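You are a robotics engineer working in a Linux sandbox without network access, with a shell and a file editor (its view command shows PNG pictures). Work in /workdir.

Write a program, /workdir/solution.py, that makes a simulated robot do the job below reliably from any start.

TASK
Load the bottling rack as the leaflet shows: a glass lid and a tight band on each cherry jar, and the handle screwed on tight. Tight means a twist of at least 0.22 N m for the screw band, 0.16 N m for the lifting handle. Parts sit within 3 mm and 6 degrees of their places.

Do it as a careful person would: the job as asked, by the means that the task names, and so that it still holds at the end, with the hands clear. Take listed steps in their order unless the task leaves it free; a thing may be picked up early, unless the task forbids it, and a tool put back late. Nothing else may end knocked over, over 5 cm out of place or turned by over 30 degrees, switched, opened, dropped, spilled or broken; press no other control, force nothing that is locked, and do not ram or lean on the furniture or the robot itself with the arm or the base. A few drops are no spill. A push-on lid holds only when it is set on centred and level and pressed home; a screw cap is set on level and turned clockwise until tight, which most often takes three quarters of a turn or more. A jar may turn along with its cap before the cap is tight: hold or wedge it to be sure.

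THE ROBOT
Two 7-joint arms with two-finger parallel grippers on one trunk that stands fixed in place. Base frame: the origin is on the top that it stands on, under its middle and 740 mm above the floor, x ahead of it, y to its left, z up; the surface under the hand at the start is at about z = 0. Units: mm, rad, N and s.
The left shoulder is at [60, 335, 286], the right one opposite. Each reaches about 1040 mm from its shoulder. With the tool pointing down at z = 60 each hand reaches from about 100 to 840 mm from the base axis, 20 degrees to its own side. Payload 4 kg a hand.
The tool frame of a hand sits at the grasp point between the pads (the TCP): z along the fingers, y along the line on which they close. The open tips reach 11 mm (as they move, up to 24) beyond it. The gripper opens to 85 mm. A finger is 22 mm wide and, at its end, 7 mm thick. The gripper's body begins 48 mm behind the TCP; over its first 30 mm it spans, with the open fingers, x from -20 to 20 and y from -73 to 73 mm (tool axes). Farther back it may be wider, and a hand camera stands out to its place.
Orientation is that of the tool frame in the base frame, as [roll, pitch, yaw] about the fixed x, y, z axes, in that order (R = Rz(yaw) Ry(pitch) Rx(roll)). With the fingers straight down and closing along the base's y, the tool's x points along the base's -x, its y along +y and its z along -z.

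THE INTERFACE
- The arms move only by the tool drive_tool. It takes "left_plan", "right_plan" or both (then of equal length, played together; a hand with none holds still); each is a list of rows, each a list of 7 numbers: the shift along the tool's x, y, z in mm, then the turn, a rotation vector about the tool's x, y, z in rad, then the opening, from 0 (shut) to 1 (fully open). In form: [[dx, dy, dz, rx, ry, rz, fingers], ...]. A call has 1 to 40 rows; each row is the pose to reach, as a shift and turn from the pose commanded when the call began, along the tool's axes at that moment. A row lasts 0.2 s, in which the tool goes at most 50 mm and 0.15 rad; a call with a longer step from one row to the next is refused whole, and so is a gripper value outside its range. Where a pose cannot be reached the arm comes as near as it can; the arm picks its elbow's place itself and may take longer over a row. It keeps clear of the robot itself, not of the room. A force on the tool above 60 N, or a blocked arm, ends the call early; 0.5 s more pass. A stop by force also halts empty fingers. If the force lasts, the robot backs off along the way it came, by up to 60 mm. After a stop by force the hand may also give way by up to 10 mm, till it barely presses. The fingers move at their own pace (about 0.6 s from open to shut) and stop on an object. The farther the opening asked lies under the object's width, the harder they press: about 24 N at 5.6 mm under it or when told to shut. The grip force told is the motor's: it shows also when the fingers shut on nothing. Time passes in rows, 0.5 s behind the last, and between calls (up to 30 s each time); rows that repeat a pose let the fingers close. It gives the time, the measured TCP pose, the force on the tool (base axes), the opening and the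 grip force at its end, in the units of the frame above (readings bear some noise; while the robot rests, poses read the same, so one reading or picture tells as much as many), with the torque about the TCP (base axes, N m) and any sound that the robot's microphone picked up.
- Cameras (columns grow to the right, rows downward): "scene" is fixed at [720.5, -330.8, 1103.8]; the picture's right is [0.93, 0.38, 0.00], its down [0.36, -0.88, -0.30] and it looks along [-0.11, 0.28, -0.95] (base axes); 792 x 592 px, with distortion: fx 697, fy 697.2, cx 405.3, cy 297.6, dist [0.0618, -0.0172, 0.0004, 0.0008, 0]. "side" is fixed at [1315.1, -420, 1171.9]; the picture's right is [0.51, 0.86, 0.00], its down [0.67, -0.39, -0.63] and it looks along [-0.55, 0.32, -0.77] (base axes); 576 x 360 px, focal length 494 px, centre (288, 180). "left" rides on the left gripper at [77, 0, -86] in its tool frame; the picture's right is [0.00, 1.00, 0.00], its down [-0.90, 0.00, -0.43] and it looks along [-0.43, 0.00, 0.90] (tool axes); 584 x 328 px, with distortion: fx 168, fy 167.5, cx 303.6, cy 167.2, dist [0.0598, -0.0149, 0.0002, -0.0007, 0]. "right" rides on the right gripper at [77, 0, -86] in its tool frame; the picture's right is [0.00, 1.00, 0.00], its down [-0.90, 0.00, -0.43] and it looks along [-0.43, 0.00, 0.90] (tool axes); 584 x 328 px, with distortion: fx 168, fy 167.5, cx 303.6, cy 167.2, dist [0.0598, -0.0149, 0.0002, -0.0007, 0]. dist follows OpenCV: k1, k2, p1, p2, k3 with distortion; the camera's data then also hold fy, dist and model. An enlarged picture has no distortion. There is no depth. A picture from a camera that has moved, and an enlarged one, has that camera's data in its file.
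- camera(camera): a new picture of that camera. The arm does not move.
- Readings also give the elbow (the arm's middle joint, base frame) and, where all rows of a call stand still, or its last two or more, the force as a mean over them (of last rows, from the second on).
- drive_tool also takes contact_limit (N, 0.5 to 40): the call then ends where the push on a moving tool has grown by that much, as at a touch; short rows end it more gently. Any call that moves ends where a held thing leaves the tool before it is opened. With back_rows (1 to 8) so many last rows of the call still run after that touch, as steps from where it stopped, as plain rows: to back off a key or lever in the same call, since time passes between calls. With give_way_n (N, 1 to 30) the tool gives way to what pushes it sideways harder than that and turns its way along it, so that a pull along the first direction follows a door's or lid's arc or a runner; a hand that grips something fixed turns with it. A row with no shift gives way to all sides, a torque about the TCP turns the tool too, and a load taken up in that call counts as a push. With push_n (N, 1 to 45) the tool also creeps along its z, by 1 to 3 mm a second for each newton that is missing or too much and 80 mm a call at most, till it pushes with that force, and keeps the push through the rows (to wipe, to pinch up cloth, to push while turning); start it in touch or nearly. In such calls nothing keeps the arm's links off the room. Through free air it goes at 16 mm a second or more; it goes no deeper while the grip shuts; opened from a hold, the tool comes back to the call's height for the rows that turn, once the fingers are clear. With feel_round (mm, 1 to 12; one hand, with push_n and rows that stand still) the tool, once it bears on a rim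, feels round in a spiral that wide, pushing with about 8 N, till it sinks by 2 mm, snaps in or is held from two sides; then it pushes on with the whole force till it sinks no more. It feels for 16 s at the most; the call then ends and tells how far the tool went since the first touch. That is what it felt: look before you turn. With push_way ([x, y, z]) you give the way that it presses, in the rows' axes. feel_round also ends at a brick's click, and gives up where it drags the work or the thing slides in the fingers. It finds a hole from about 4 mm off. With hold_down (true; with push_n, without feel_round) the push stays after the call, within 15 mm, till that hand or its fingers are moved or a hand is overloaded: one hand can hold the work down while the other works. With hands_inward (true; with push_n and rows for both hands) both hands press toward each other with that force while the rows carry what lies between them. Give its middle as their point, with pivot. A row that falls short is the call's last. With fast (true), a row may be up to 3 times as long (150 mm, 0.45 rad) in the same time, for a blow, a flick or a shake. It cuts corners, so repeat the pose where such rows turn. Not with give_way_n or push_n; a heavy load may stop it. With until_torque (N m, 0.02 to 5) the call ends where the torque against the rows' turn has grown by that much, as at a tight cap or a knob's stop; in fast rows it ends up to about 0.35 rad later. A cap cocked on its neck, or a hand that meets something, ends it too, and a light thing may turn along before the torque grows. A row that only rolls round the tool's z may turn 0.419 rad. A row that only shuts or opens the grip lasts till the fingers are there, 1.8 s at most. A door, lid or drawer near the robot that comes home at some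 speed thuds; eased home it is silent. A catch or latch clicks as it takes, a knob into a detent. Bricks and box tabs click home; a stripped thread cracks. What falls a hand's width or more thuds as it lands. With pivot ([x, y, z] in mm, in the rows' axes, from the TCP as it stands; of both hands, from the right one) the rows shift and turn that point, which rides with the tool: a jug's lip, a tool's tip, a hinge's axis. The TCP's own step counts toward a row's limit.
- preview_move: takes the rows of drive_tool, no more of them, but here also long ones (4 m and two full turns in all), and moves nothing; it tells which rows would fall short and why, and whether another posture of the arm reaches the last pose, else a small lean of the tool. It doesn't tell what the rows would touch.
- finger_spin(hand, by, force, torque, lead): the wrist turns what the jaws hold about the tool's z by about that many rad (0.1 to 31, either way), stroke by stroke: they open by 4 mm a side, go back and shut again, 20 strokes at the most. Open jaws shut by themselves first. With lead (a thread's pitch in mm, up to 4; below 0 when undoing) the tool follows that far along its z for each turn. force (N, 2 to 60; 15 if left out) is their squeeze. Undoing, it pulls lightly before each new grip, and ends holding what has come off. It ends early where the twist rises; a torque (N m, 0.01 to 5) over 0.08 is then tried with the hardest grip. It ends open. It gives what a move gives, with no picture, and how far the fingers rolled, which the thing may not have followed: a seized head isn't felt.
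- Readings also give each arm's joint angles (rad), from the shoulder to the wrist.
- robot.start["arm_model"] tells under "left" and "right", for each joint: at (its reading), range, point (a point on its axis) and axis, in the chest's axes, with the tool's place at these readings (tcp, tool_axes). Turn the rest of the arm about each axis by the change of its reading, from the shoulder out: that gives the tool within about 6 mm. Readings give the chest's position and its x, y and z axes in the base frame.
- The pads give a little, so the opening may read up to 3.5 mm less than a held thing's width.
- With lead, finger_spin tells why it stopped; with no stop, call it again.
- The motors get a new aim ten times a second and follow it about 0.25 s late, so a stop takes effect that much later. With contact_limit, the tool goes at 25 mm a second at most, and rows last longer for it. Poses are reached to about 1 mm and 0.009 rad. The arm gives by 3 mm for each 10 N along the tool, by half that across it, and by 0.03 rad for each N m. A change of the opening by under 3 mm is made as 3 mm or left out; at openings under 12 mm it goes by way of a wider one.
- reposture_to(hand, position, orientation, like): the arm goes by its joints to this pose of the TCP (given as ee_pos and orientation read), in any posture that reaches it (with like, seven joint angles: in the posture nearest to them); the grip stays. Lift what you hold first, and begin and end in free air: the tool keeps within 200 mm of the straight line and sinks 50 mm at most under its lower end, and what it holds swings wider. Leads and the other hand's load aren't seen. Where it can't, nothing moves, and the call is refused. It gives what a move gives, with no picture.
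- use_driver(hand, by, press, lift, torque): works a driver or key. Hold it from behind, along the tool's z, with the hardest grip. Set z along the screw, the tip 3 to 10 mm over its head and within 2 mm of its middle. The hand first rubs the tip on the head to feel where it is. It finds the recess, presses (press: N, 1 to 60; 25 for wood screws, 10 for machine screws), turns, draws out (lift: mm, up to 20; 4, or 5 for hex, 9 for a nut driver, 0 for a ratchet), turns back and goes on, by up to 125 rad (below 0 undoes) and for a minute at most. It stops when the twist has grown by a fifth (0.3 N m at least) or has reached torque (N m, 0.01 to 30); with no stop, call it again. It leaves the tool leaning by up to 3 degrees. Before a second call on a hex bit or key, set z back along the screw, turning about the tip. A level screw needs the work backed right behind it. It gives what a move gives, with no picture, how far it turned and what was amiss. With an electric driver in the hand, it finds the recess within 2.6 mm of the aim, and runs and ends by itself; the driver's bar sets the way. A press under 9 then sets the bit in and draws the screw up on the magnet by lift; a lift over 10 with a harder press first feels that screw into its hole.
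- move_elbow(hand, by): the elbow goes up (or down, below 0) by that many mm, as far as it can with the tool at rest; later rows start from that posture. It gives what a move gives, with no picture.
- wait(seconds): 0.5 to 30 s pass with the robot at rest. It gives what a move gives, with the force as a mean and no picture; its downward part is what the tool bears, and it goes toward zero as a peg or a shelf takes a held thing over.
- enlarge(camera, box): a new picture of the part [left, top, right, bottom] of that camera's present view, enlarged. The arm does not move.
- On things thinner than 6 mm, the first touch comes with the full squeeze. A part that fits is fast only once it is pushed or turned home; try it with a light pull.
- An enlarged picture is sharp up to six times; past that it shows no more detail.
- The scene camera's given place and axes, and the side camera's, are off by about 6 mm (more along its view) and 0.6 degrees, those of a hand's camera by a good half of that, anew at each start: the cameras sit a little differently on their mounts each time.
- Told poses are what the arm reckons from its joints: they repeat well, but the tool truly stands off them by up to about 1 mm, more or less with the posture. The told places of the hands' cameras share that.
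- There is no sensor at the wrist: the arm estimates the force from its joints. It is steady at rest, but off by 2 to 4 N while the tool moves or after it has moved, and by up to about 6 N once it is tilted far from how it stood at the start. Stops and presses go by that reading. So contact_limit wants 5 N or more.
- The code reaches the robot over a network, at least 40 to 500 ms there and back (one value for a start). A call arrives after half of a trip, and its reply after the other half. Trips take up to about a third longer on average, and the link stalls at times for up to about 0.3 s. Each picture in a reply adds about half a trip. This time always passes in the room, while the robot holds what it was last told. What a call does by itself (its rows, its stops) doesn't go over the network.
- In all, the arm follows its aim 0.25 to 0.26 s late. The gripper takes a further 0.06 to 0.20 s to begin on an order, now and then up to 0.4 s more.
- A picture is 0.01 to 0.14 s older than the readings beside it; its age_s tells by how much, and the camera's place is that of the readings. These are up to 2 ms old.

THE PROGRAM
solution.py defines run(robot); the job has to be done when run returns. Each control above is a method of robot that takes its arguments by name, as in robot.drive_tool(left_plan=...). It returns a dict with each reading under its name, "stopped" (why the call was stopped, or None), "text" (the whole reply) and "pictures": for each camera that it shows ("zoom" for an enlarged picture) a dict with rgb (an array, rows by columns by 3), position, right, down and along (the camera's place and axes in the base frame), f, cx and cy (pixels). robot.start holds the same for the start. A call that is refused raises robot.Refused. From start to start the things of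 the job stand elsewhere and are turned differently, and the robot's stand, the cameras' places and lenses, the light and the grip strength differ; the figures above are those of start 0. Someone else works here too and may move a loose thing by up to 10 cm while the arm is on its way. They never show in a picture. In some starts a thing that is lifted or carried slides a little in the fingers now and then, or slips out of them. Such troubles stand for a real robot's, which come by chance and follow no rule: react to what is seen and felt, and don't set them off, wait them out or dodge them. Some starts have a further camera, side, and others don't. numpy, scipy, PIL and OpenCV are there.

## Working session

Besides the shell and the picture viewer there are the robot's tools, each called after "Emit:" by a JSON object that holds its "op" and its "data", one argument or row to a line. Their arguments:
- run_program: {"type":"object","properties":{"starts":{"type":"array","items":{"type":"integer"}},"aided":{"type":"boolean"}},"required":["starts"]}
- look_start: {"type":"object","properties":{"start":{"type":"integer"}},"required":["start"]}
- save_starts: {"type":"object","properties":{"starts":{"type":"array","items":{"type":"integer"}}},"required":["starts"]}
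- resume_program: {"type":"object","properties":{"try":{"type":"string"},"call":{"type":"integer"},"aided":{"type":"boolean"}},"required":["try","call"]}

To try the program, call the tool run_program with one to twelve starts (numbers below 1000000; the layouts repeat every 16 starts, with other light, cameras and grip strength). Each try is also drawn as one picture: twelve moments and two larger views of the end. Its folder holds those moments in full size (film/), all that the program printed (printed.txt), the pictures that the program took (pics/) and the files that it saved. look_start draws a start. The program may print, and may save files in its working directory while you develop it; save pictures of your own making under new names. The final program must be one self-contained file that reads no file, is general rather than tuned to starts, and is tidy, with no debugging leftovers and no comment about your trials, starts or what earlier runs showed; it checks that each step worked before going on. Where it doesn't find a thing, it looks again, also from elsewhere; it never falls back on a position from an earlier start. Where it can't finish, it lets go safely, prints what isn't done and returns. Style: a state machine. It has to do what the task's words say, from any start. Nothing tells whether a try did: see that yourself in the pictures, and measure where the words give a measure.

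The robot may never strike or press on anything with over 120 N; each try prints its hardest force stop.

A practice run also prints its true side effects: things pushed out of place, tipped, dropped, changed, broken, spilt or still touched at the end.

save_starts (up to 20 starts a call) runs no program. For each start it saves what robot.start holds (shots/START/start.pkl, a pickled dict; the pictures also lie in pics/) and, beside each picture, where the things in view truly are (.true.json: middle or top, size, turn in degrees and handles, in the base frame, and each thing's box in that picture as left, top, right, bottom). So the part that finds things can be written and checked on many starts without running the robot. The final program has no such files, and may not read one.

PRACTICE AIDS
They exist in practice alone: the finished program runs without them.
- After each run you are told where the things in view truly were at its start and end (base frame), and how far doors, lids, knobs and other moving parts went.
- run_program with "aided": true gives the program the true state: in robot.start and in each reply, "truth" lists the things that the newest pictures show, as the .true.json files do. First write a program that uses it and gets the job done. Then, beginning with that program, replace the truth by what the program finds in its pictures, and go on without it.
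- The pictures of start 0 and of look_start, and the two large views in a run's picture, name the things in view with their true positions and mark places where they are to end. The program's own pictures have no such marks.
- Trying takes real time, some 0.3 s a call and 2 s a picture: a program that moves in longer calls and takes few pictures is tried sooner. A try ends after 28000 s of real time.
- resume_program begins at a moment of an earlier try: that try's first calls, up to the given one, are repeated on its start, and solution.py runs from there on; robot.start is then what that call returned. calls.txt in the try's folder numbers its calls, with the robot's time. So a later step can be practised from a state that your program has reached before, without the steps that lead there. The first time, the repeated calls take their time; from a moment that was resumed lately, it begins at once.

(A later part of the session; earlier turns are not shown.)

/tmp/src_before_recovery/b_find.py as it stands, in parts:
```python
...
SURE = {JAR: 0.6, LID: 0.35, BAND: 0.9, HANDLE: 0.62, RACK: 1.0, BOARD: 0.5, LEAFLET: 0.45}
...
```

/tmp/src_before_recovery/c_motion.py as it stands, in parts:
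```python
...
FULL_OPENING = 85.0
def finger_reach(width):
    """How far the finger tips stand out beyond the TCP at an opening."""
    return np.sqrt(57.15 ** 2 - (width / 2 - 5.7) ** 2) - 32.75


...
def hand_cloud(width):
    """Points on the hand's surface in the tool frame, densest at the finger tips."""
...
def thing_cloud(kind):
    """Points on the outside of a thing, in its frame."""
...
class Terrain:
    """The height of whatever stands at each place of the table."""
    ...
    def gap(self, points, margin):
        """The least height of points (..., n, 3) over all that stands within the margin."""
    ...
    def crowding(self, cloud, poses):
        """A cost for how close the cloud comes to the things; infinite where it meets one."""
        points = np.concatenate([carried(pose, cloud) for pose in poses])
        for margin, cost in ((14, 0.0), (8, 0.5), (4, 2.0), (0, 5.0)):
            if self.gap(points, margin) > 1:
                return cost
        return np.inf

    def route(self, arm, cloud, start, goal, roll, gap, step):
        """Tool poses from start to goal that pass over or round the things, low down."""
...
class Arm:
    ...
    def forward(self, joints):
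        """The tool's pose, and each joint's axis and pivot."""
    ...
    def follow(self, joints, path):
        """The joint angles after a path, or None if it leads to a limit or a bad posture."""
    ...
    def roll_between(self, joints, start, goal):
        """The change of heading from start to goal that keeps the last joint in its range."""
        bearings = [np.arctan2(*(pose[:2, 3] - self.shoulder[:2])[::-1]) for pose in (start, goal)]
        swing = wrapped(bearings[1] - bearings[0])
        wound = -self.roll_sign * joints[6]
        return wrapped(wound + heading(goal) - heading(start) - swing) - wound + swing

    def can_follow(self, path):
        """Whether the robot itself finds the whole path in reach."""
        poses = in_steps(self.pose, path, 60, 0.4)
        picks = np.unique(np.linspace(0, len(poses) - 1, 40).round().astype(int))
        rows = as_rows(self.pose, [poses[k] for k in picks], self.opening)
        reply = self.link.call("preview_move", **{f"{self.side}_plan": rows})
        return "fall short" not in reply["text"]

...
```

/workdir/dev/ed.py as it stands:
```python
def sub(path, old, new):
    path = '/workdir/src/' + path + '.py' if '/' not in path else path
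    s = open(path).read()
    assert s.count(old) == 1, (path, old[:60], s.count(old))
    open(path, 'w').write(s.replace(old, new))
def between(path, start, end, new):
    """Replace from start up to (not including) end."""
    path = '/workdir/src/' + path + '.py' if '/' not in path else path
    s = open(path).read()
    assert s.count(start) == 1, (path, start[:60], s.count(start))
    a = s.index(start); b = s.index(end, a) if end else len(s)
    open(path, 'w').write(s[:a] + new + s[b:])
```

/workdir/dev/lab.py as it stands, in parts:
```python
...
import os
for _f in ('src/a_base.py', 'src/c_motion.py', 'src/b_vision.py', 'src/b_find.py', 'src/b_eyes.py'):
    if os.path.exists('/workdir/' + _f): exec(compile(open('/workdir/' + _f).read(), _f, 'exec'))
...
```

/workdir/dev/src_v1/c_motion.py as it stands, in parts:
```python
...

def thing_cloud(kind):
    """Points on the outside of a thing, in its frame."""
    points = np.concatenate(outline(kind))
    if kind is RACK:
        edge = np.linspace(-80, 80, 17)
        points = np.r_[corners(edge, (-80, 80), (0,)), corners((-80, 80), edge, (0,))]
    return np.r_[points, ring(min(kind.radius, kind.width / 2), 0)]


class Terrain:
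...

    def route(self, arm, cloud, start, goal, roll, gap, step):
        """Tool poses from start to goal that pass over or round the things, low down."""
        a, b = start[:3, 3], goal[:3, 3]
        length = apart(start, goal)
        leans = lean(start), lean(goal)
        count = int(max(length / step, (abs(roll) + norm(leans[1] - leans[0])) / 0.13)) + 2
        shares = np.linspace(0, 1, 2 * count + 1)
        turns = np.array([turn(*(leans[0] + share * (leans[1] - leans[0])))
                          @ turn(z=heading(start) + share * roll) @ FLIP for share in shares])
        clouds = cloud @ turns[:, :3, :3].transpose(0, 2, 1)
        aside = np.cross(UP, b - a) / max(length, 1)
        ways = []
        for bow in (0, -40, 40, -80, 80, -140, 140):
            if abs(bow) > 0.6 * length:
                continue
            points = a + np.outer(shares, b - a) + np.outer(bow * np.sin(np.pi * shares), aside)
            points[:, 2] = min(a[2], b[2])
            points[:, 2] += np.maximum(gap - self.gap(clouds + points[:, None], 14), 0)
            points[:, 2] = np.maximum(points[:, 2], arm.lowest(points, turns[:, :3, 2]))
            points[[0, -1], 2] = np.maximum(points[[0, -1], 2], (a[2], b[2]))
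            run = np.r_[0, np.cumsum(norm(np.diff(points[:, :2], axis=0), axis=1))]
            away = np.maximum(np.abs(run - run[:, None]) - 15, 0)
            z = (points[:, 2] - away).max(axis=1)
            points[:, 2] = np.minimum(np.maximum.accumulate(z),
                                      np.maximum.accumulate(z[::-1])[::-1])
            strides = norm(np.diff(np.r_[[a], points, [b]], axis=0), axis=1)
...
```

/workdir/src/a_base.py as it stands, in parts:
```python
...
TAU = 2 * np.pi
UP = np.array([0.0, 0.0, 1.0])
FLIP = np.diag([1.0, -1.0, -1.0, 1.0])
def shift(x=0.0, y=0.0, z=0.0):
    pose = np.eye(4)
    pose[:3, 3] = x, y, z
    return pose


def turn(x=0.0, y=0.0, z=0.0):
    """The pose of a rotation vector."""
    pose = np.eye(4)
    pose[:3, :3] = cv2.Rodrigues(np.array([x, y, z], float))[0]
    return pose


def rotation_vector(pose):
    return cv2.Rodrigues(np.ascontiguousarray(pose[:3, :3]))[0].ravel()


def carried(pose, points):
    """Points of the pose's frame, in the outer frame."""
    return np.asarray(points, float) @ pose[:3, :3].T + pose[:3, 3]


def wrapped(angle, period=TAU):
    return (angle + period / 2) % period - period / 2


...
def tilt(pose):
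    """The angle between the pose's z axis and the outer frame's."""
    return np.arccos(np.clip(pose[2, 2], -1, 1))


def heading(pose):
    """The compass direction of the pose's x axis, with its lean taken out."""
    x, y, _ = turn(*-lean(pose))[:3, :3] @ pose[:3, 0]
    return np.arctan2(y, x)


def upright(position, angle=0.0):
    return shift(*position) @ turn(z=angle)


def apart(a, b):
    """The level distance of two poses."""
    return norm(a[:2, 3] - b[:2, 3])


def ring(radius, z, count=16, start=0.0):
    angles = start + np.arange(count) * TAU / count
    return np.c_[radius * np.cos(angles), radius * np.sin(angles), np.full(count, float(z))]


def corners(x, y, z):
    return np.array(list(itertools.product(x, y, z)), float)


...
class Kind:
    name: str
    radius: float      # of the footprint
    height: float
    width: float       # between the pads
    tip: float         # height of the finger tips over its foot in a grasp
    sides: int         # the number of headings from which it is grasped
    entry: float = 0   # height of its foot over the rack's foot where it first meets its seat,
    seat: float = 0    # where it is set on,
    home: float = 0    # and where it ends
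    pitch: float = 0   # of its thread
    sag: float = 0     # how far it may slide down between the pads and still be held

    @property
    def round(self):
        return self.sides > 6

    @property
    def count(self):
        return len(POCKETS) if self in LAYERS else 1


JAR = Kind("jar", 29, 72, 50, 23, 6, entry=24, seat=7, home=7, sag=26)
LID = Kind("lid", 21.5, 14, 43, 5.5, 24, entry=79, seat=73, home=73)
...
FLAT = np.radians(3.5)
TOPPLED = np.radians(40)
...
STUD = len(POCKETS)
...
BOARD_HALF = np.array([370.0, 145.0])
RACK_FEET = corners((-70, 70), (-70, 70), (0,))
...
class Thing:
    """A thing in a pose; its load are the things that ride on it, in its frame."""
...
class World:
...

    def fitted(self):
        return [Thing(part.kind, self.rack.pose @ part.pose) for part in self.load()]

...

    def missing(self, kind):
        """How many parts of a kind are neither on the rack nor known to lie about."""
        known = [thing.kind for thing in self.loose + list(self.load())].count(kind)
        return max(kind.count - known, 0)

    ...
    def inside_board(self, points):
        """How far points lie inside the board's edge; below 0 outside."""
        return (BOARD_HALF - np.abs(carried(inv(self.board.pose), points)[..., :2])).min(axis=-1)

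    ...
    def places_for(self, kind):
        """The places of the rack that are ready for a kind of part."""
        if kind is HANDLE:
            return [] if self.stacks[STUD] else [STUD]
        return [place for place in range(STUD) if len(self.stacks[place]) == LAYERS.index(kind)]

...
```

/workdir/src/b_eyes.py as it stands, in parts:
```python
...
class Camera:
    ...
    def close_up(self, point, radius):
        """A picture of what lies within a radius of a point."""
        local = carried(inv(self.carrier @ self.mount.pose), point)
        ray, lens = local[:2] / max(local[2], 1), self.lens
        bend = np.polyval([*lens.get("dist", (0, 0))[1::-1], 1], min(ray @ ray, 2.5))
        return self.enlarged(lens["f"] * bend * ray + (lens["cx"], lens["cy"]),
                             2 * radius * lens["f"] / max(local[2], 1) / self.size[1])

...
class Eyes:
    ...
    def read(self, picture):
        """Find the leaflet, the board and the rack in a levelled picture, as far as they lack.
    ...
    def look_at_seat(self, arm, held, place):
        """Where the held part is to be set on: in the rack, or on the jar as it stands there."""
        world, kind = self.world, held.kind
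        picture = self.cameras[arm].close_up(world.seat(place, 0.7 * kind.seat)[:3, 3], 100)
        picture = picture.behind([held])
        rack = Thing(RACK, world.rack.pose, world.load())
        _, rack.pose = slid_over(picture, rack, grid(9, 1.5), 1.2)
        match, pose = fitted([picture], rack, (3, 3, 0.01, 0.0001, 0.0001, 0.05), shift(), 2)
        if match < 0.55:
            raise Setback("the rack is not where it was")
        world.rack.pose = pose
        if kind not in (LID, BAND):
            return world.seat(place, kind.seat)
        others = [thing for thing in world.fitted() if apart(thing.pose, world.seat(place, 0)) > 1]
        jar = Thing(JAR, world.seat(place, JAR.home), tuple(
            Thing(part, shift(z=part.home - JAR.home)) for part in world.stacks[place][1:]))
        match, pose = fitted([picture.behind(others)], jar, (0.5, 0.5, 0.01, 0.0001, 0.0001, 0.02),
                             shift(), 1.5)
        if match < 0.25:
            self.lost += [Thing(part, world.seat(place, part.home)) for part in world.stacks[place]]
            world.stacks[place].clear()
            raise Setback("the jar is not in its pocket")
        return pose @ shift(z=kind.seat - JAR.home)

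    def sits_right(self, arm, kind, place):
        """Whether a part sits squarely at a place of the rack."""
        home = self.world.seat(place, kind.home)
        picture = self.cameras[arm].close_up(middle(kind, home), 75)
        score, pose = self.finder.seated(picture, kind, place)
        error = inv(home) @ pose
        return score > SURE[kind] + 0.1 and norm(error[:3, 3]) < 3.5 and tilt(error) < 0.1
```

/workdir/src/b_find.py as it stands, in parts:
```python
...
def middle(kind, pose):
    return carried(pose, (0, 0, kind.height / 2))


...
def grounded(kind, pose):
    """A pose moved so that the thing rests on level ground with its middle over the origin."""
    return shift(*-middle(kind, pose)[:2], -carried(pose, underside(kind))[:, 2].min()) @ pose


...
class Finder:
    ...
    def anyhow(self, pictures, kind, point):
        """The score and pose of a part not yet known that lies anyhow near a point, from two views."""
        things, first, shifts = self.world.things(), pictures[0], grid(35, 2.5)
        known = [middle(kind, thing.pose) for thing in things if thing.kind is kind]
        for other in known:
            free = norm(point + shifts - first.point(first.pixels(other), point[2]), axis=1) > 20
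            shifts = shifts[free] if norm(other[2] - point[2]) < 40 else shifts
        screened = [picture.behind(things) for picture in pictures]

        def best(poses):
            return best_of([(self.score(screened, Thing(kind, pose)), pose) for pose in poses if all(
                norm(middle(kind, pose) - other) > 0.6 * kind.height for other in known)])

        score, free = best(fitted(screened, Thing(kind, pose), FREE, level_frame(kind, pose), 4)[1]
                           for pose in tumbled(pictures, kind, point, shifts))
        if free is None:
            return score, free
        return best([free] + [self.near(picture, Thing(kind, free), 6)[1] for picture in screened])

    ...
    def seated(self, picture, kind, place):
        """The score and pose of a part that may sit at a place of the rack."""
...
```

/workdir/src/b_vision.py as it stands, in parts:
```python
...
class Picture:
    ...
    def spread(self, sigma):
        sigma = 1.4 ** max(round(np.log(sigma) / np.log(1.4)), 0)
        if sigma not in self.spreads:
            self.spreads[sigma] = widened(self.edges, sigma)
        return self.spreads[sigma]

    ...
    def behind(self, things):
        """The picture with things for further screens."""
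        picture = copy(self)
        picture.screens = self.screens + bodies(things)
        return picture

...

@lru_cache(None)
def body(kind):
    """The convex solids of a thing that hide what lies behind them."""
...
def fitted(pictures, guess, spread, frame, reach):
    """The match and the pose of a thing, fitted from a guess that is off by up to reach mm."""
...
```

```bash
cd /workdir; cat > src/d_plan.py <<'EOF'


# ------------------------------------------------------------------------------- planning

PLAY = 12           # the fingers open this much wider than a thing
LIFT = 16           # a thing that cannot sag is raised this far before it travels
HOVER = 9           # and stops this far over its seat
FIRST_TURN = 0.9    # takes a screwed part into its thread
MOST_LEAN = np.radians(62)


@dataclass(frozen=True)
class Grip:
    """Where the pads meet a thing."""
    width: float
    height: float           # on the thing's axis, where a point of the pads lies:
    depth: float = 4.5      # this far behind their tips
    side: float = 0         # and this far off their middle
    heading: float = 0      # of the first side from which it is taken
    least_pitch: float = 0

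    def hold(self, angle, pitch=0.0):
        """The tool's pose in the thing's frame, for a heading and a lean about the pads' axis."""
        return (turn(z=self.heading + angle) @ shift(z=self.height) @ turn(y=pitch) @ FLIP
                @ shift(self.side, 0, self.depth - finger_reach(self.width)))


# The grips on each kind of thing, the best first.
GRIPS = {
    JAR: [Grip(width, height, 10, heading=angle)
          for width, angle in ((JAR.width, 0), (58, TAU / 12)) for height in (33, 43, 24)],
    LID: [Grip(LID.width, height, side=side)
          for height, side in ((10, 0), (10, 8), (10, -8), (6.5, 8), (6.5, -8))],
    BAND: [Grip(BAND.width, 10.5, side=side) for side in (0, 8, -8)],
    HANDLE: [Grip(HANDLE.width, 102.5)] + [
        Grip(8, 60, side=side, heading=TAU / 4, least_pitch=0.65) for side in (0, 8, -8)],
    RACK: [Grip(RACK.width, 18, heading=TAU / 4)]}

# The leans at which a part may be let go on the board. A lid or band drops flat from them,
# but for a band that is stood on its side, to be taken again.
ON_ITS_SIDE = TAU / 4
RESTS = {LID: (0, 0.17, 0.35, 0.7, 1.05, 1.3), BAND: (0, 0.17, 0.35, 0.7, ON_ITS_SIDE)}


@dataclass
class Plan:
    """How one thing is taken and where it is set down."""
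    arm: Arm
    thing: Thing
    hold: np.ndarray            # the tool's pose in the thing's frame
    width: float                # between the pads
    goal: np.ndarray = None     # the thing's pose when it is set down
    place: int = None           # on the rack; None for a free spot
    cost: float = 0.0

    @property
    def kind(self):
        return self.thing.kind

    @property
    def grasp(self):
        return self.thing.pose @ self.hold

    @property
    def release(self):
        return self.goal @ self.hold

    @property
    def hover(self):
        if self.place is None:
            return shift(z=HOVER) @ self.release
        return self.goal @ shift(z=HOVER + self.kind.entry - self.kind.seat) @ self.hold

    @property
    def arrival(self):
        """Where the way ends: high enough for a thing that has sagged."""
        return shift(z=self.kind.sag) @ self.hover

    @property
    def load(self):
        """Points on the hand and on the thing that it holds, sagged or not, in the tool frame."""
        cloud = thing_cloud(self.kind)
        return np.r_[hand_cloud(self.width),
                     carried(inv(self.hold), np.r_[cloud, cloud - self.kind.sag * UP])]

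    def drawn_back(self, tool, gap=45):
        """The pose behind a tool pose at which the finger tips clear the thing by a gap."""
        top = carried(inv(self.hold), thing_cloud(self.kind))[:, 2].min()
        return tool @ shift(z=top - finger_reach(self.width) - gap)


def plain_hold(kind, angle=0.0):
    return GRIPS[kind][0].hold(angle)


def headings(kind):
    return np.arange(kind.sides) * TAU / kind.sides


def best_spots(spots):
    return spread(spots, lambda spot: spot[0], 5, lambda a, b: apart(a[1], b[1]) < 40)


class Planner:
    """Chooses the arm, the grasp, the place and the way."""

    def __init__(self, world, arms):
        self.world, self.arms = world, arms
        self.failed = []    # tool poses at which a grasp has come to nothing

    def terrain(self, without=None, place=None):
        """The terrain but for one thing and for what sits at one place of the rack."""
        world = self.world
        things = [thing for thing in world.fixtures() + world.loose if thing is not without]
        return Terrain(things + world.fitted(but=place))

    def has_the_table(self, arm):
        return all(other.resting for other in self.arms if other is not arm)

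    def travel(self, arm, joints, goal, terrain, load=None):
        """The way to a tool pose and the joint angles at its end, or None for both.

        An empty hand keeps high up while a part lies where it is not known."""
        start = arm.forward(joints)[0]
        roll = arm.roll_between(joints, start, goal)
        if load is None:
            hand = np.r_[hand_cloud(FULL_OPENING), hand_cloud(55), hand_cloud(20)[::3]]
            path = terrain.route(arm, hand, start, goal, roll, gap=25, step=45,
                                 floor=170 if self.world.lacks_parts else 0)
        else:
            path = terrain.route(arm, load, start, goal, roll, gap=11, step=30, floor=0)
        joints = arm.follow(joints, path)
        return (None, None) if joints is None else (path, joints)

    def hand_cost(self, plan, tool, terrain):
        """A cost for taking or leaving a plan's thing at a tool pose."""
        back = plan.drawn_back(tool)
        strain = plan.arm.strain(tool, back)
        if strain == np.inf:
            return strain
        between = shift(*(back[:3, 3] - tool[:3, 3]) / 3) @ tool
        cloud = np.r_[hand_cloud(plan.width), hand_cloud(plan.width + PLAY)]
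        return strain + terrain.crowding(cloud, (tool, between, back))

    def grasps(self, thing, terrain, grips, pitches):
        """Plans without a goal, one for each way to take the thing."""
        plans = []
        for (rank, grip), angle, pitch in itertools.product(
                enumerate(grips), headings(thing.kind), pitches):
            hold = grip.hold(angle, pitch)
            tool = thing.pose @ hold
            if abs(pitch) < grip.least_pitch or tilt(tool @ FLIP) > MOST_LEAN:
                continue
            cost = 0.7 * min(rank, 2) + 3 * abs(pitch) + 1.5 * tilt(tool @ FLIP) + 4 * sum(
                apart(tool, other) < 15 and norm(rotation_vector(inv(tool) @ other)) < 0.4
                for other in self.failed)
            for arm in self.arms:
                plan = Plan(arm, thing, hold, grip.width)
                plan.cost = cost + self.hand_cost(plan, tool, terrain)
                if plan.cost < np.inf:
                    roll = arm.roll_between(arm.joints, arm.pose, tool)
                    wound = abs(roll - arm.roll_sign * arm.joints[6])
                    plan.cost += 0.4 * abs(roll) + max(0, wound - 2) + 1.5 * arm.resting
                    plans.append(plan)
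        return spread(plans, lambda plan: plan.cost, 24, lambda a, b: (
            a.arm is b.arm and norm(rotation_vector(inv(a.hold) @ b.hold)) < 0.33
            and abs(a.hold[2, 3] - b.hold[2, 3]) < 8))

    def plain_grasps(self, thing, terrain):
        """The grasps along a part's axis."""
        grips = [grip for grip in GRIPS[thing.kind] if not grip.side and not grip.heading]
        return self.grasps(thing, terrain, grips, [0.0])

    def with_goal(self, plan, goal, place, terrain):
        """The plan completed by a goal."""
        plan = replace(plan, goal=goal, place=place)
        roll = wrapped(heading(plan.release) - heading(plan.grasp))
        plan.cost += 0.6 * abs(roll) + self.hand_cost(plan, plan.release, terrain)
        return plan

    def carry(self, plan, joints, terrain):
        """The way from a grasp to over the goal, if the arm can finish from there."""
        arm = plan.arm
        lifted = shift(z=LIFT + 1.6 * plan.kind.sag) @ arm.forward(joints)[0]
        joints = arm.follow(joints, [lifted])
        if joints is None:
            return None
        path, joints = self.travel(arm, joints, plan.arrival, terrain, plan.load)
        if path is None:
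            return None
        screwed = plan.kind.pitch and plan.place is not None
        last = plan.release @ turn(z=FIRST_TURN if screwed else 0)
        if arm.follow(joints, [plan.release, last, plan.drawn_back(last)]) is None:
            return None
        return [lifted, *path]

    def first_feasible(self, plans, terrain):
        """The cheapest plan that the arm can carry out from where it is."""
        surroundings = self.terrain()
        arrivals, tries = {}, Counter()
        for plan in sorted((p for p in plans if p.cost < np.inf), key=lambda p: p.cost):
            arm, key = plan.arm, (plan.arm, id(plan.hold))
            if key not in arrivals:
                way, joints = self.travel(arm, arm.joints, plan.drawn_back(plan.grasp),
                                          surroundings)
                arrivals[key] = way, arm.follow(joints, [plan.grasp]) if way else None
            way, joints = arrivals[key]
            tries[key] += 1
            if joints is None or tries[key] > 12:
                continue
            onward = self.carry(plan, joints, terrain)
            if onward and (not self.has_the_table(arm)
                           or arm.can_follow([*way, plan.grasp, *onward, plan.release])):
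                return plan
        return None

    def fitting(self, thing):
        """A plan that takes a flat-lying part straight to a place on the rack."""
        if tilt(thing.pose) > FLAT:
            return None
        world, kind, terrain = self.world, thing.kind, self.terrain(without=thing)
        grasps = self.plain_grasps(thing, terrain)
        angles = headings(kind)[::max(1, kind.sides // 8)]
        for place in sorted(world.places_for(kind),
                            key=lambda place: -apart(world.seat(place, 0), thing.pose)):
            if terrain.gap(carried(world.seat(place, kind.entry + 5), thing_cloud(kind)), 0) < 0:
                continue
            seat, beside = world.seat(place, kind.seat), self.terrain(thing, place)
            plan = self.first_feasible([self.with_goal(grasp, seat @ turn(z=angle), place, beside)
                                        for grasp in grasps for angle in angles], terrain)
            if plan:
                return plan
        return None

    def retaking(self, thing, place):
        """A plan that takes hold of a screwed part where it sits on the rack."""
        terrain = self.terrain(place=place)
        return self.first_feasible([self.with_goal(grasp, thing.pose, place, terrain)
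                                    for grasp in self.plain_grasps(thing, terrain)], terrain)

    def board_spots(self, border, spacing):
        points = corners(*(np.arange(border - half, half - border + 1, spacing)
                           for half in BOARD_HALF), (BOARD.height,))
        return [upright(point) for point in carried(self.world.board.pose, points)]

    def free_spots(self, thing):
        """Clear, flat spots on the board from which the part can be taken to the rack."""
        world, kind = self.world, thing.kind
        terrain = Terrain([other for other in world.things() if other not in (thing, world.board)])
        seats = [world.seat(place, kind.seat) @ plain_hold(kind)
                 for place in world.places_for(kind) or range(STUD)]
        to_rack = {arm: min(map(arm.strain, seats)) for arm in self.arms}
        room = kind.radius + (8 if tilt(thing.pose) < TOPPLED else 25)
        disc = np.concatenate([ring(radius, 5, 24) for radius in np.linspace(0, room, 5)])
        spots = []
        for spot in self.board_spots(40, 15):
            tool = spot @ plain_hold(kind)
            cost = terrain.crowding(disc, [spot]) + min(
                arm.strain(tool, shift(z=70) @ tool) + to_rack[arm] for arm in self.arms)
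            if cost < np.inf and apart(spot, thing.pose) > 30:
                spots.append((2 * cost + apart(spot, thing.pose) / 60
                              + apart(spot, world.rack.pose) / 150, spot))
        return best_spots(spots)

    def rack_spots(self):
        """Clear spots on the board where the rack stands on all its feet."""
        world, rack = self.world, self.world.rack
        terrain = Terrain([thing for thing in world.things() if thing not in (rack, world.board)])
        plate = corners(*[np.linspace(-84, 84, 15)] * 2, (5,))
        spots = []
        for spot in self.board_spots(88, 10):
            spot = spot @ turn(z=heading(rack.pose))
            cost = terrain.crowding(plate, [spot])
            if cost < np.inf and world.inside_board(carried(spot, RACK_FEET)).min() > 8:
                spots.append((cost + apart(spot, rack.pose) / 30, spot))
        return best_spots(spots)

    def settings(self, grasp, spots, terrain):
        """Plans that set a grasped thing on the spots, upright or at least more so than it is."""
        kind, hold, pose = grasp.kind, grasp.hold, grasp.thing.pose
        pitch, plans = tilt(hold @ FLIP), []
        rolls = ((0,) if kind is RACK else (0, -0.7, 0.7) if tilt(pose) < TOPPLED
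                 else np.arange(8) * TAU / 8)
        for rest in RESTS.get(kind, (0,)):
            if not -0.01 < pitch - rest < MOST_LEAN or rest > max(0.36, tilt(pose) - 0.5):
                continue
            leaning = grounded(kind, turn(*-rest * np.sign(hold[2, 0]) * hold[:3, 1]))
            for (cost, spot), roll in itertools.product(spots, rolls):
                goal = upright(spot[:3, 3], heading(pose) + roll) @ leaning
                plans.append(self.with_goal(grasp, goal, None, terrain))
                plans[-1].cost += cost + 4 * rest + 2 * max(pitch - rest - 0.6, 0)
        return plans

    def staging(self, thing):
        """A plan that moves a thing to a spot where it lies flat and in good reach."""
        kind, terrain = thing.kind, self.terrain(without=thing)
        spots = self.rack_spots() if kind is RACK else self.free_spots(thing)
        most = 0 if kind is RACK else 5 if tilt(thing.pose) < TOPPLED else 15 if kind.round else 6
        grasps = self.grasps(thing, terrain, GRIPS[kind],
                             np.radians(10) * np.arange(-most, most + 1))
        return self.first_feasible(
            [plan for grasp in grasps for plan in self.settings(grasp, spots, terrain)], terrain)
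EOF
cat > /tmp/e.py <<'EOF'
exec(open('/workdir/dev/ed.py').read())
sub('a_base', '''    tip: float         # height of the finger tips over its foot in a grasp
''', '')
between('a_base', 'JAR = Kind', 'FLAT = ', '''JAR = Kind("jar", 29, 72, 50, 6, entry=24, seat=7, home=7, sag=26)
LID = Kind("lid", 21.5, 14, 43, 24, entry=79, seat=73, home=73)
BAND = Kind("band", 26, 21, 52, 24, entry=87, seat=76, home=68, pitch=5.0, sag=4)
HANDLE = Kind("handle", 34, 120, 18, 2, entry=24, seat=17, home=12, pitch=1.25, sag=14)
RACK = Kind("rack", 106, 24, 8, 2)
BOARD = Kind("board", 398, 10, 0, 2)
LEAFLET = Kind("leaflet", 231, 265, 0, 1)

''')
between('a_base', '    def fitted(self)', '    def missing', '''    def fitted(self, but=None):
        """The things that are on the rack, but for those at one place."""
        return [Thing(kind, self.seat(place, kind.home))
                for place, stack in enumerate(self.stacks) if place != but for kind in stack]

    def fixtures(self):
        return [thing for thing in (self.board, self.leaflet, self.rack) if thing]

    def things(self):
        return self.fixtures() + self.loose + self.fitted()

''')
sub('b_find', '''.behind(
            thing for thing in world.fitted() if apart(thing.pose, home.pose) > 1)
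''', '''
        picture = picture.behind(world.fitted(but=place))
''')
sub('b_eyes', '''        others = [thing for thing in world.fitted() if apart(thing.pose, world.seat(place, 0)) > 1]
''', '')
sub('b_eyes', '''fitted([picture.behind(others)], jar, (0.5, 0.5, 0.01, 0.0001, 0.0001, 0.02),
                             shift(), 1.5)''', '''fitted([picture.behind(world.fitted(but=place))], jar,
                             (0.5, 0.5, 0.01, 0.0001, 0.0001, 0.02), shift(), 1.5)''')
between('b_eyes', '    def sits_right', None, '''    def seated(self, arm, kind, place):
        """The pose of a part that sits squarely at a place of the rack, or None."""
        home = self.world.seat(place, kind.home)
        picture = self.cameras[arm].close_up(middle(kind, home), 75)
        score, pose = self.finder.seated(picture, kind, place)
        error = inv(home) @ pose
        sits = score > SURE[kind] + 0.1 and norm(error[:3, 3]) < 3.5 and tilt(error) < 0.1
        return pose if sits else None

    def sits_right(self, arm, kind, place):
        return self.seated(arm, kind, place) is not None
''')
sub('c_motion', 'def thing_cloud(kind):', '@lru_cache(None)\ndef thing_cloud(kind):')
sub('c_motion', 'roll, gap, step):', 'roll, gap, step, floor):')
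sub('c_motion', '''            points[:, 2] = min(a[2], b[2])
''', '''            points[:, 2] = max(min(a[2], b[2]), floor)
''')
EOF
python3 /tmp/e.py; grep -n "kind.tip\|hold_on\|drawn_back\|next_step" src/*.py
```

```text
src/d_plan.py:86:    def drawn_back(self, tool, gap=45):
src/d_plan.py:137:        back = plan.drawn_back(tool)
src/d_plan.py:193:        if arm.follow(joints, [plan.release, last, plan.drawn_back(last)]) is None:
src/d_plan.py:204:                way, joints = self.travel(arm, arm.joints, plan.drawn_back(plan.grasp),
src/e_job.py:126:        arm.move([drawn_back(arm.pose, plan.kind)], step=25)
src/e_job.py:159:        kind, places = world.next_step()
src/e_job.py:174:            min(200, 100 * arm.strain(thing.pose @ hold_on(kind, 0))) for arm in busy))
src/e_job.py:190:        self.go(arm, drawn_back(plan.grasp, plan.kind), opening=plan.kind.width + PLAY)
src/e_job.py:202:        over = plan.grasp @ shift(z=-(plan.kind.height - plan.kind.tip + 8))
src/e_job.py:270:        centred = axis @ shift(z=-depth) @ hold_on(kind, angle)
src/e_job.py:364:        return State.FINISH if self.world.next_step()[0] is None else State.CHOOSE
```

```bash
cd /workdir; ls; ls src dev; wc -l src/*; cat dev/build.sh; cat src/a_base.py
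```

```text
__pycache__
dev
pics
runs
shots
solution.py
src
start0
summ.py
dev:
build.sh
data.py
e1.py
e2.py
e3.py
e4.py
e5.py
e6.py
ed.py
f1.py
f2.py
f3.py
f4.py
f5.py
f6.py
f7.py
fake.py
fk.sh
iktest.py
lab.py
mess.py
mont.py
pr.sh
record.py
src_v1
sum.py
trace.py
truth_eyes.py
truth_things.py
vis.py
xlib.py

src:
a_base.py
b_eyes.py
b_find.py
b_vision.py
c_motion.py
d_plan.py
e_job.py
   249 src/a_base.py
   248 src/b_eyes.py
   296 src/b_find.py
   513 src/b_vision.py
   332 src/c_motion.py
   302 src/d_plan.py
   382 src/e_job.py
  2322 total
#!/bin/bash
cd /workdir
P="src/a_base.py src/c_motion.py src/b_vision.py src/b_find.py src/b_eyes.py src/d_plan.py src/e_job.py"
case $1 in
 dev) cat $P dev/trace.py dev/truth_things.py dev/record.py > solution.py;;
 final) cat $P > solution.py;;
esac
python3 -m py_compile solution.py && wc -l solution.py
"""Loads the bottling rack: four jars, a glass lid and a tight band on each, then the handle.

Lengths are in mm and angles in rad. A pose is a 4 x 4 matrix in the base frame. The frame of
a thing sits in the middle of its foot, with z up along its axis.
"""
import itertools
from collections import Counter
from copy import copy
from dataclasses import dataclass, field, replace
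from enum import Enum, auto
from functools import cached_property, lru_cache, partial

import cv2
import numpy as np
from numpy.linalg import inv, norm
from scipy.spatial import ConvexHull
from scipy.spatial.transform import Rotation


class Setback(Exception):
    """A step did not go as planned."""


# ------------------------------------------------------------------------------- poses

TAU = 2 * np.pi
UP = np.array([0.0, 0.0, 1.0])
FLIP = np.diag([1.0, -1.0, -1.0, 1.0])


def shift(x=0.0, y=0.0, z=0.0):
    pose = np.eye(4)
    pose[:3, 3] = x, y, z
    return pose


def turn(x=0.0, y=0.0, z=0.0):
    """The pose of a rotation vector."""
    pose = np.eye(4)
    pose[:3, :3] = cv2.Rodrigues(np.array([x, y, z], float))[0]
    return pose


def rotation_vector(pose):
    return cv2.Rodrigues(np.ascontiguousarray(pose[:3, :3]))[0].ravel()


def carried(pose, points):
    """Points of the pose's frame, in the outer frame."""
    return np.asarray(points, float) @ pose[:3, :3].T + pose[:3, 3]


def wrapped(angle, period=TAU):
    return (angle + period / 2) % period - period / 2


def lean(pose):
    """The rotation vector that tips the vertical into the line of the pose's z axis."""
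    x, y, z = pose[:3, 2] * (1 if pose[2, 2] >= 0 else -1)
    side = np.hypot(x, y)
    return np.array([-y, x, 0.0]) * (np.arctan2(side, z) / side if side > 1e-9 else 1.0)


def tilt(pose):
    """The angle between the pose's z axis and the outer frame's."""
    return np.arccos(np.clip(pose[2, 2], -1, 1))


def heading(pose):
    """The compass direction of the pose's x axis, with its lean taken out."""
    x, y, _ = turn(*-lean(pose))[:3, :3] @ pose[:3, 0]
    return np.arctan2(y, x)


def upright(position, angle=0.0):
    return shift(*position) @ turn(z=angle)


def apart(a, b):
    """The level distance of two poses."""
    return norm(a[:2, 3] - b[:2, 3])


def ring(radius, z, count=16, start=0.0):
    angles = start + np.arange(count) * TAU / count
    return np.c_[radius * np.cos(angles), radius * np.sin(angles), np.full(count, float(z))]


def corners(x, y, z):
    return np.array(list(itertools.product(x, y, z)), float)


def spread(items, cost, count, alike):
    """The cheapest items, no two of them alike."""
    chosen = []
    for item in sorted(items, key=cost):
        if len(chosen) < count and not any(alike(item, other) for other in chosen):
            chosen.append(item)
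    return chosen


# ------------------------------------------------------------------------------- things

@dataclass(frozen=True)
class Kind:
    name: str
    radius: float      # of the footprint
    height: float
    width: float       # between the pads
    sides: int         # the number of headings from which it is grasped
    entry: float = 0   # height of its foot over the rack's foot where it first meets its seat,
    seat: float = 0    # where it is set on,
    home: float = 0    # and where it ends
    pitch: float = 0   # of its thread
    sag: float = 0     # how far it may slide down between the pads and still be held

    @property
    def round(self):
        return self.sides > 6

    @property
    def count(self):
        return len(POCKETS) if self in LAYERS else 1


JAR = Kind("jar", 29, 72, 50, 6, entry=24, seat=7, home=7, sag=26)
LID = Kind("lid", 21.5, 14, 43, 24, entry=79, seat=73, home=73)
BAND = Kind("band", 26, 21, 52, 24, entry=87, seat=76, home=68, pitch=5.0, sag=4)
HANDLE = Kind("handle", 34, 120, 18, 2, entry=24, seat=17, home=12, pitch=1.25, sag=14)
RACK = Kind("rack", 106, 24, 8, 2)
BOARD = Kind("board", 398, 10, 0, 2)
LEAFLET = Kind("leaflet", 231, 265, 0, 1)

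FLAT = np.radians(3.5)
TOPPLED = np.radians(40)
LAYERS = (JAR, LID, BAND)
PARTS = LAYERS + (HANDLE,)
POCKETS = ((43, 43), (-43, 43), (-43, -43), (43, -43))
STUD = len(POCKETS)
PLACES = POCKETS + ((0, 0),)
BOARD_HALF = np.array([370.0, 145.0])
RACK_FEET = corners((-70, 70), (-70, 70), (0,))
LEAFLET_HALF = np.array([210.0, 96.5])
LEAFLET_SLOPE = np.array([0.0, 153.0, LEAFLET.height])


@dataclass(eq=False)
class Thing:
    """A thing in a pose; its load are the things that ride on it, in its frame."""
    kind: Kind
    pose: np.ndarray
    load: tuple = None

    def solids(self):
        """Convex point sets that enclose the thing."""
        return [carried(self.pose, points) for points in outline(self.kind)]


@lru_cache(None)
def outline(kind):
    if kind is HANDLE:
        return [corners((-34, 34), (-9, 9), (102, 120)), np.r_[ring(9, 0), ring(9, 102)]]
    if kind is BOARD:
        return [corners(*np.outer(BOARD_HALF, (-1, 1)), (0, kind.height))]
    if kind is LEAFLET:
        length, depth = LEAFLET_HALF + 5
        return [corners((-length, length), (share * LEAFLET_SLOPE[1] - depth, depth),
                        (0, kind.height * (share + 0.04))) for share in np.arange(0, 1, 0.04)]
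    if kind is RACK:
        parts = [corners((-80, 80), (-80, 80), (0, 7)), ring(9, 12), ring(4, 24)]
        for x, y in POCKETS:
            rims = np.stack([ring(29.5, 23, 6), ring(33.5, 23, 6)], 1) + (x, y, 0)
            parts += [np.r_[rims[k - 1], rims[k]] for k in range(6)]
        return parts
    if kind is JAR:
        return [np.r_[ring(29, 0, 6), ring(29, 55, 6)], np.r_[ring(22, 55), ring(22, 72)]]
    return [np.r_[ring(kind.radius, 0), ring(kind.radius, kind.height)]]


@dataclass
class World:
    """What is believed to be where."""
    board: Thing = None
    leaflet: Thing = None
    rack: Thing = None
    loose: list = field(default_factory=list)
    stacks: list = field(default_factory=lambda: [[] for _ in PLACES])

    def seat(self, place, height):
        return self.rack.pose @ shift(*PLACES[place], height)

    def load(self):
        """The things that are on the rack, where they belong in its frame."""
        return tuple(Thing(kind, shift(*PLACES[place], kind.home))
                     for place, stack in enumerate(self.stacks) for kind in stack)

    def fitted(self, but=None):
        """The things that are on the rack, but for those at one place."""
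        return [Thing(kind, self.seat(place, kind.home))
                for place, stack in enumerate(self.stacks) if place != but for kind in stack]

    def fixtures(self):
        return [thing for thing in (self.board, self.leaflet, self.rack) if thing]

    def things(self):
        return self.fixtures() + self.loose + self.fitted()

    def missing(self, kind):
        """How many parts of a kind are neither on the rack nor known to lie about."""
        known = [thing.kind for thing in self.loose + list(self.load())].count(kind)
        return max(kind.count - known, 0)

    @property
    def lacks_parts(self):
        return any(map(self.missing, PARTS))

    def inside_board(self, points):
        """How far points lie inside the board's edge; below 0 outside."""
        return (BOARD_HALF - np.abs(carried(inv(self.board.pose), points)[..., :2])).min(axis=-1)

    def inside_rack(self, points):
        return 80 - np.abs(carried(inv(self.rack.pose), points)[..., :2]).max(axis=-1)

    def ground(self, points, margin=0.0):
        """The height of the table or the board, taken as wider by a margin."""
        return BOARD.height * (self.inside_board(points) > -margin)

    def is_flat(self, rack):
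        """Whether a rack in a pose has all its feet on the board, or lies wholly beside it."""
        return tilt(rack) < np.radians(2) and (
            self.inside_board(carried(rack, RACK_FEET)).min() > 0
            or self.inside_board(carried(rack, RACK_FEET * 8 / 7)).max() < 0)

    def settled(self, rack, leaning):
        """The pose of a rack, brought down on the ground."""
        feet = carried(rack, RACK_FEET)
        if leaning:
            return shift(z=(self.ground(feet) - feet[:, 2]).max()) @ rack
        return upright((*rack[:2, 3], self.ground(rack[:3, 3])), heading(rack))

    def places_for(self, kind):
        """The places of the rack that are ready for a kind of part."""
        if kind is HANDLE:
            return [] if self.stacks[STUD] else [STUD]
        return [place for place in range(STUD) if len(self.stacks[place]) == LAYERS.index(kind)]

    def next_kind(self):
        """The kind of part that the leaflet asks for next."""
        return next((kind for kind in PARTS if self.places_for(kind)), None)
```

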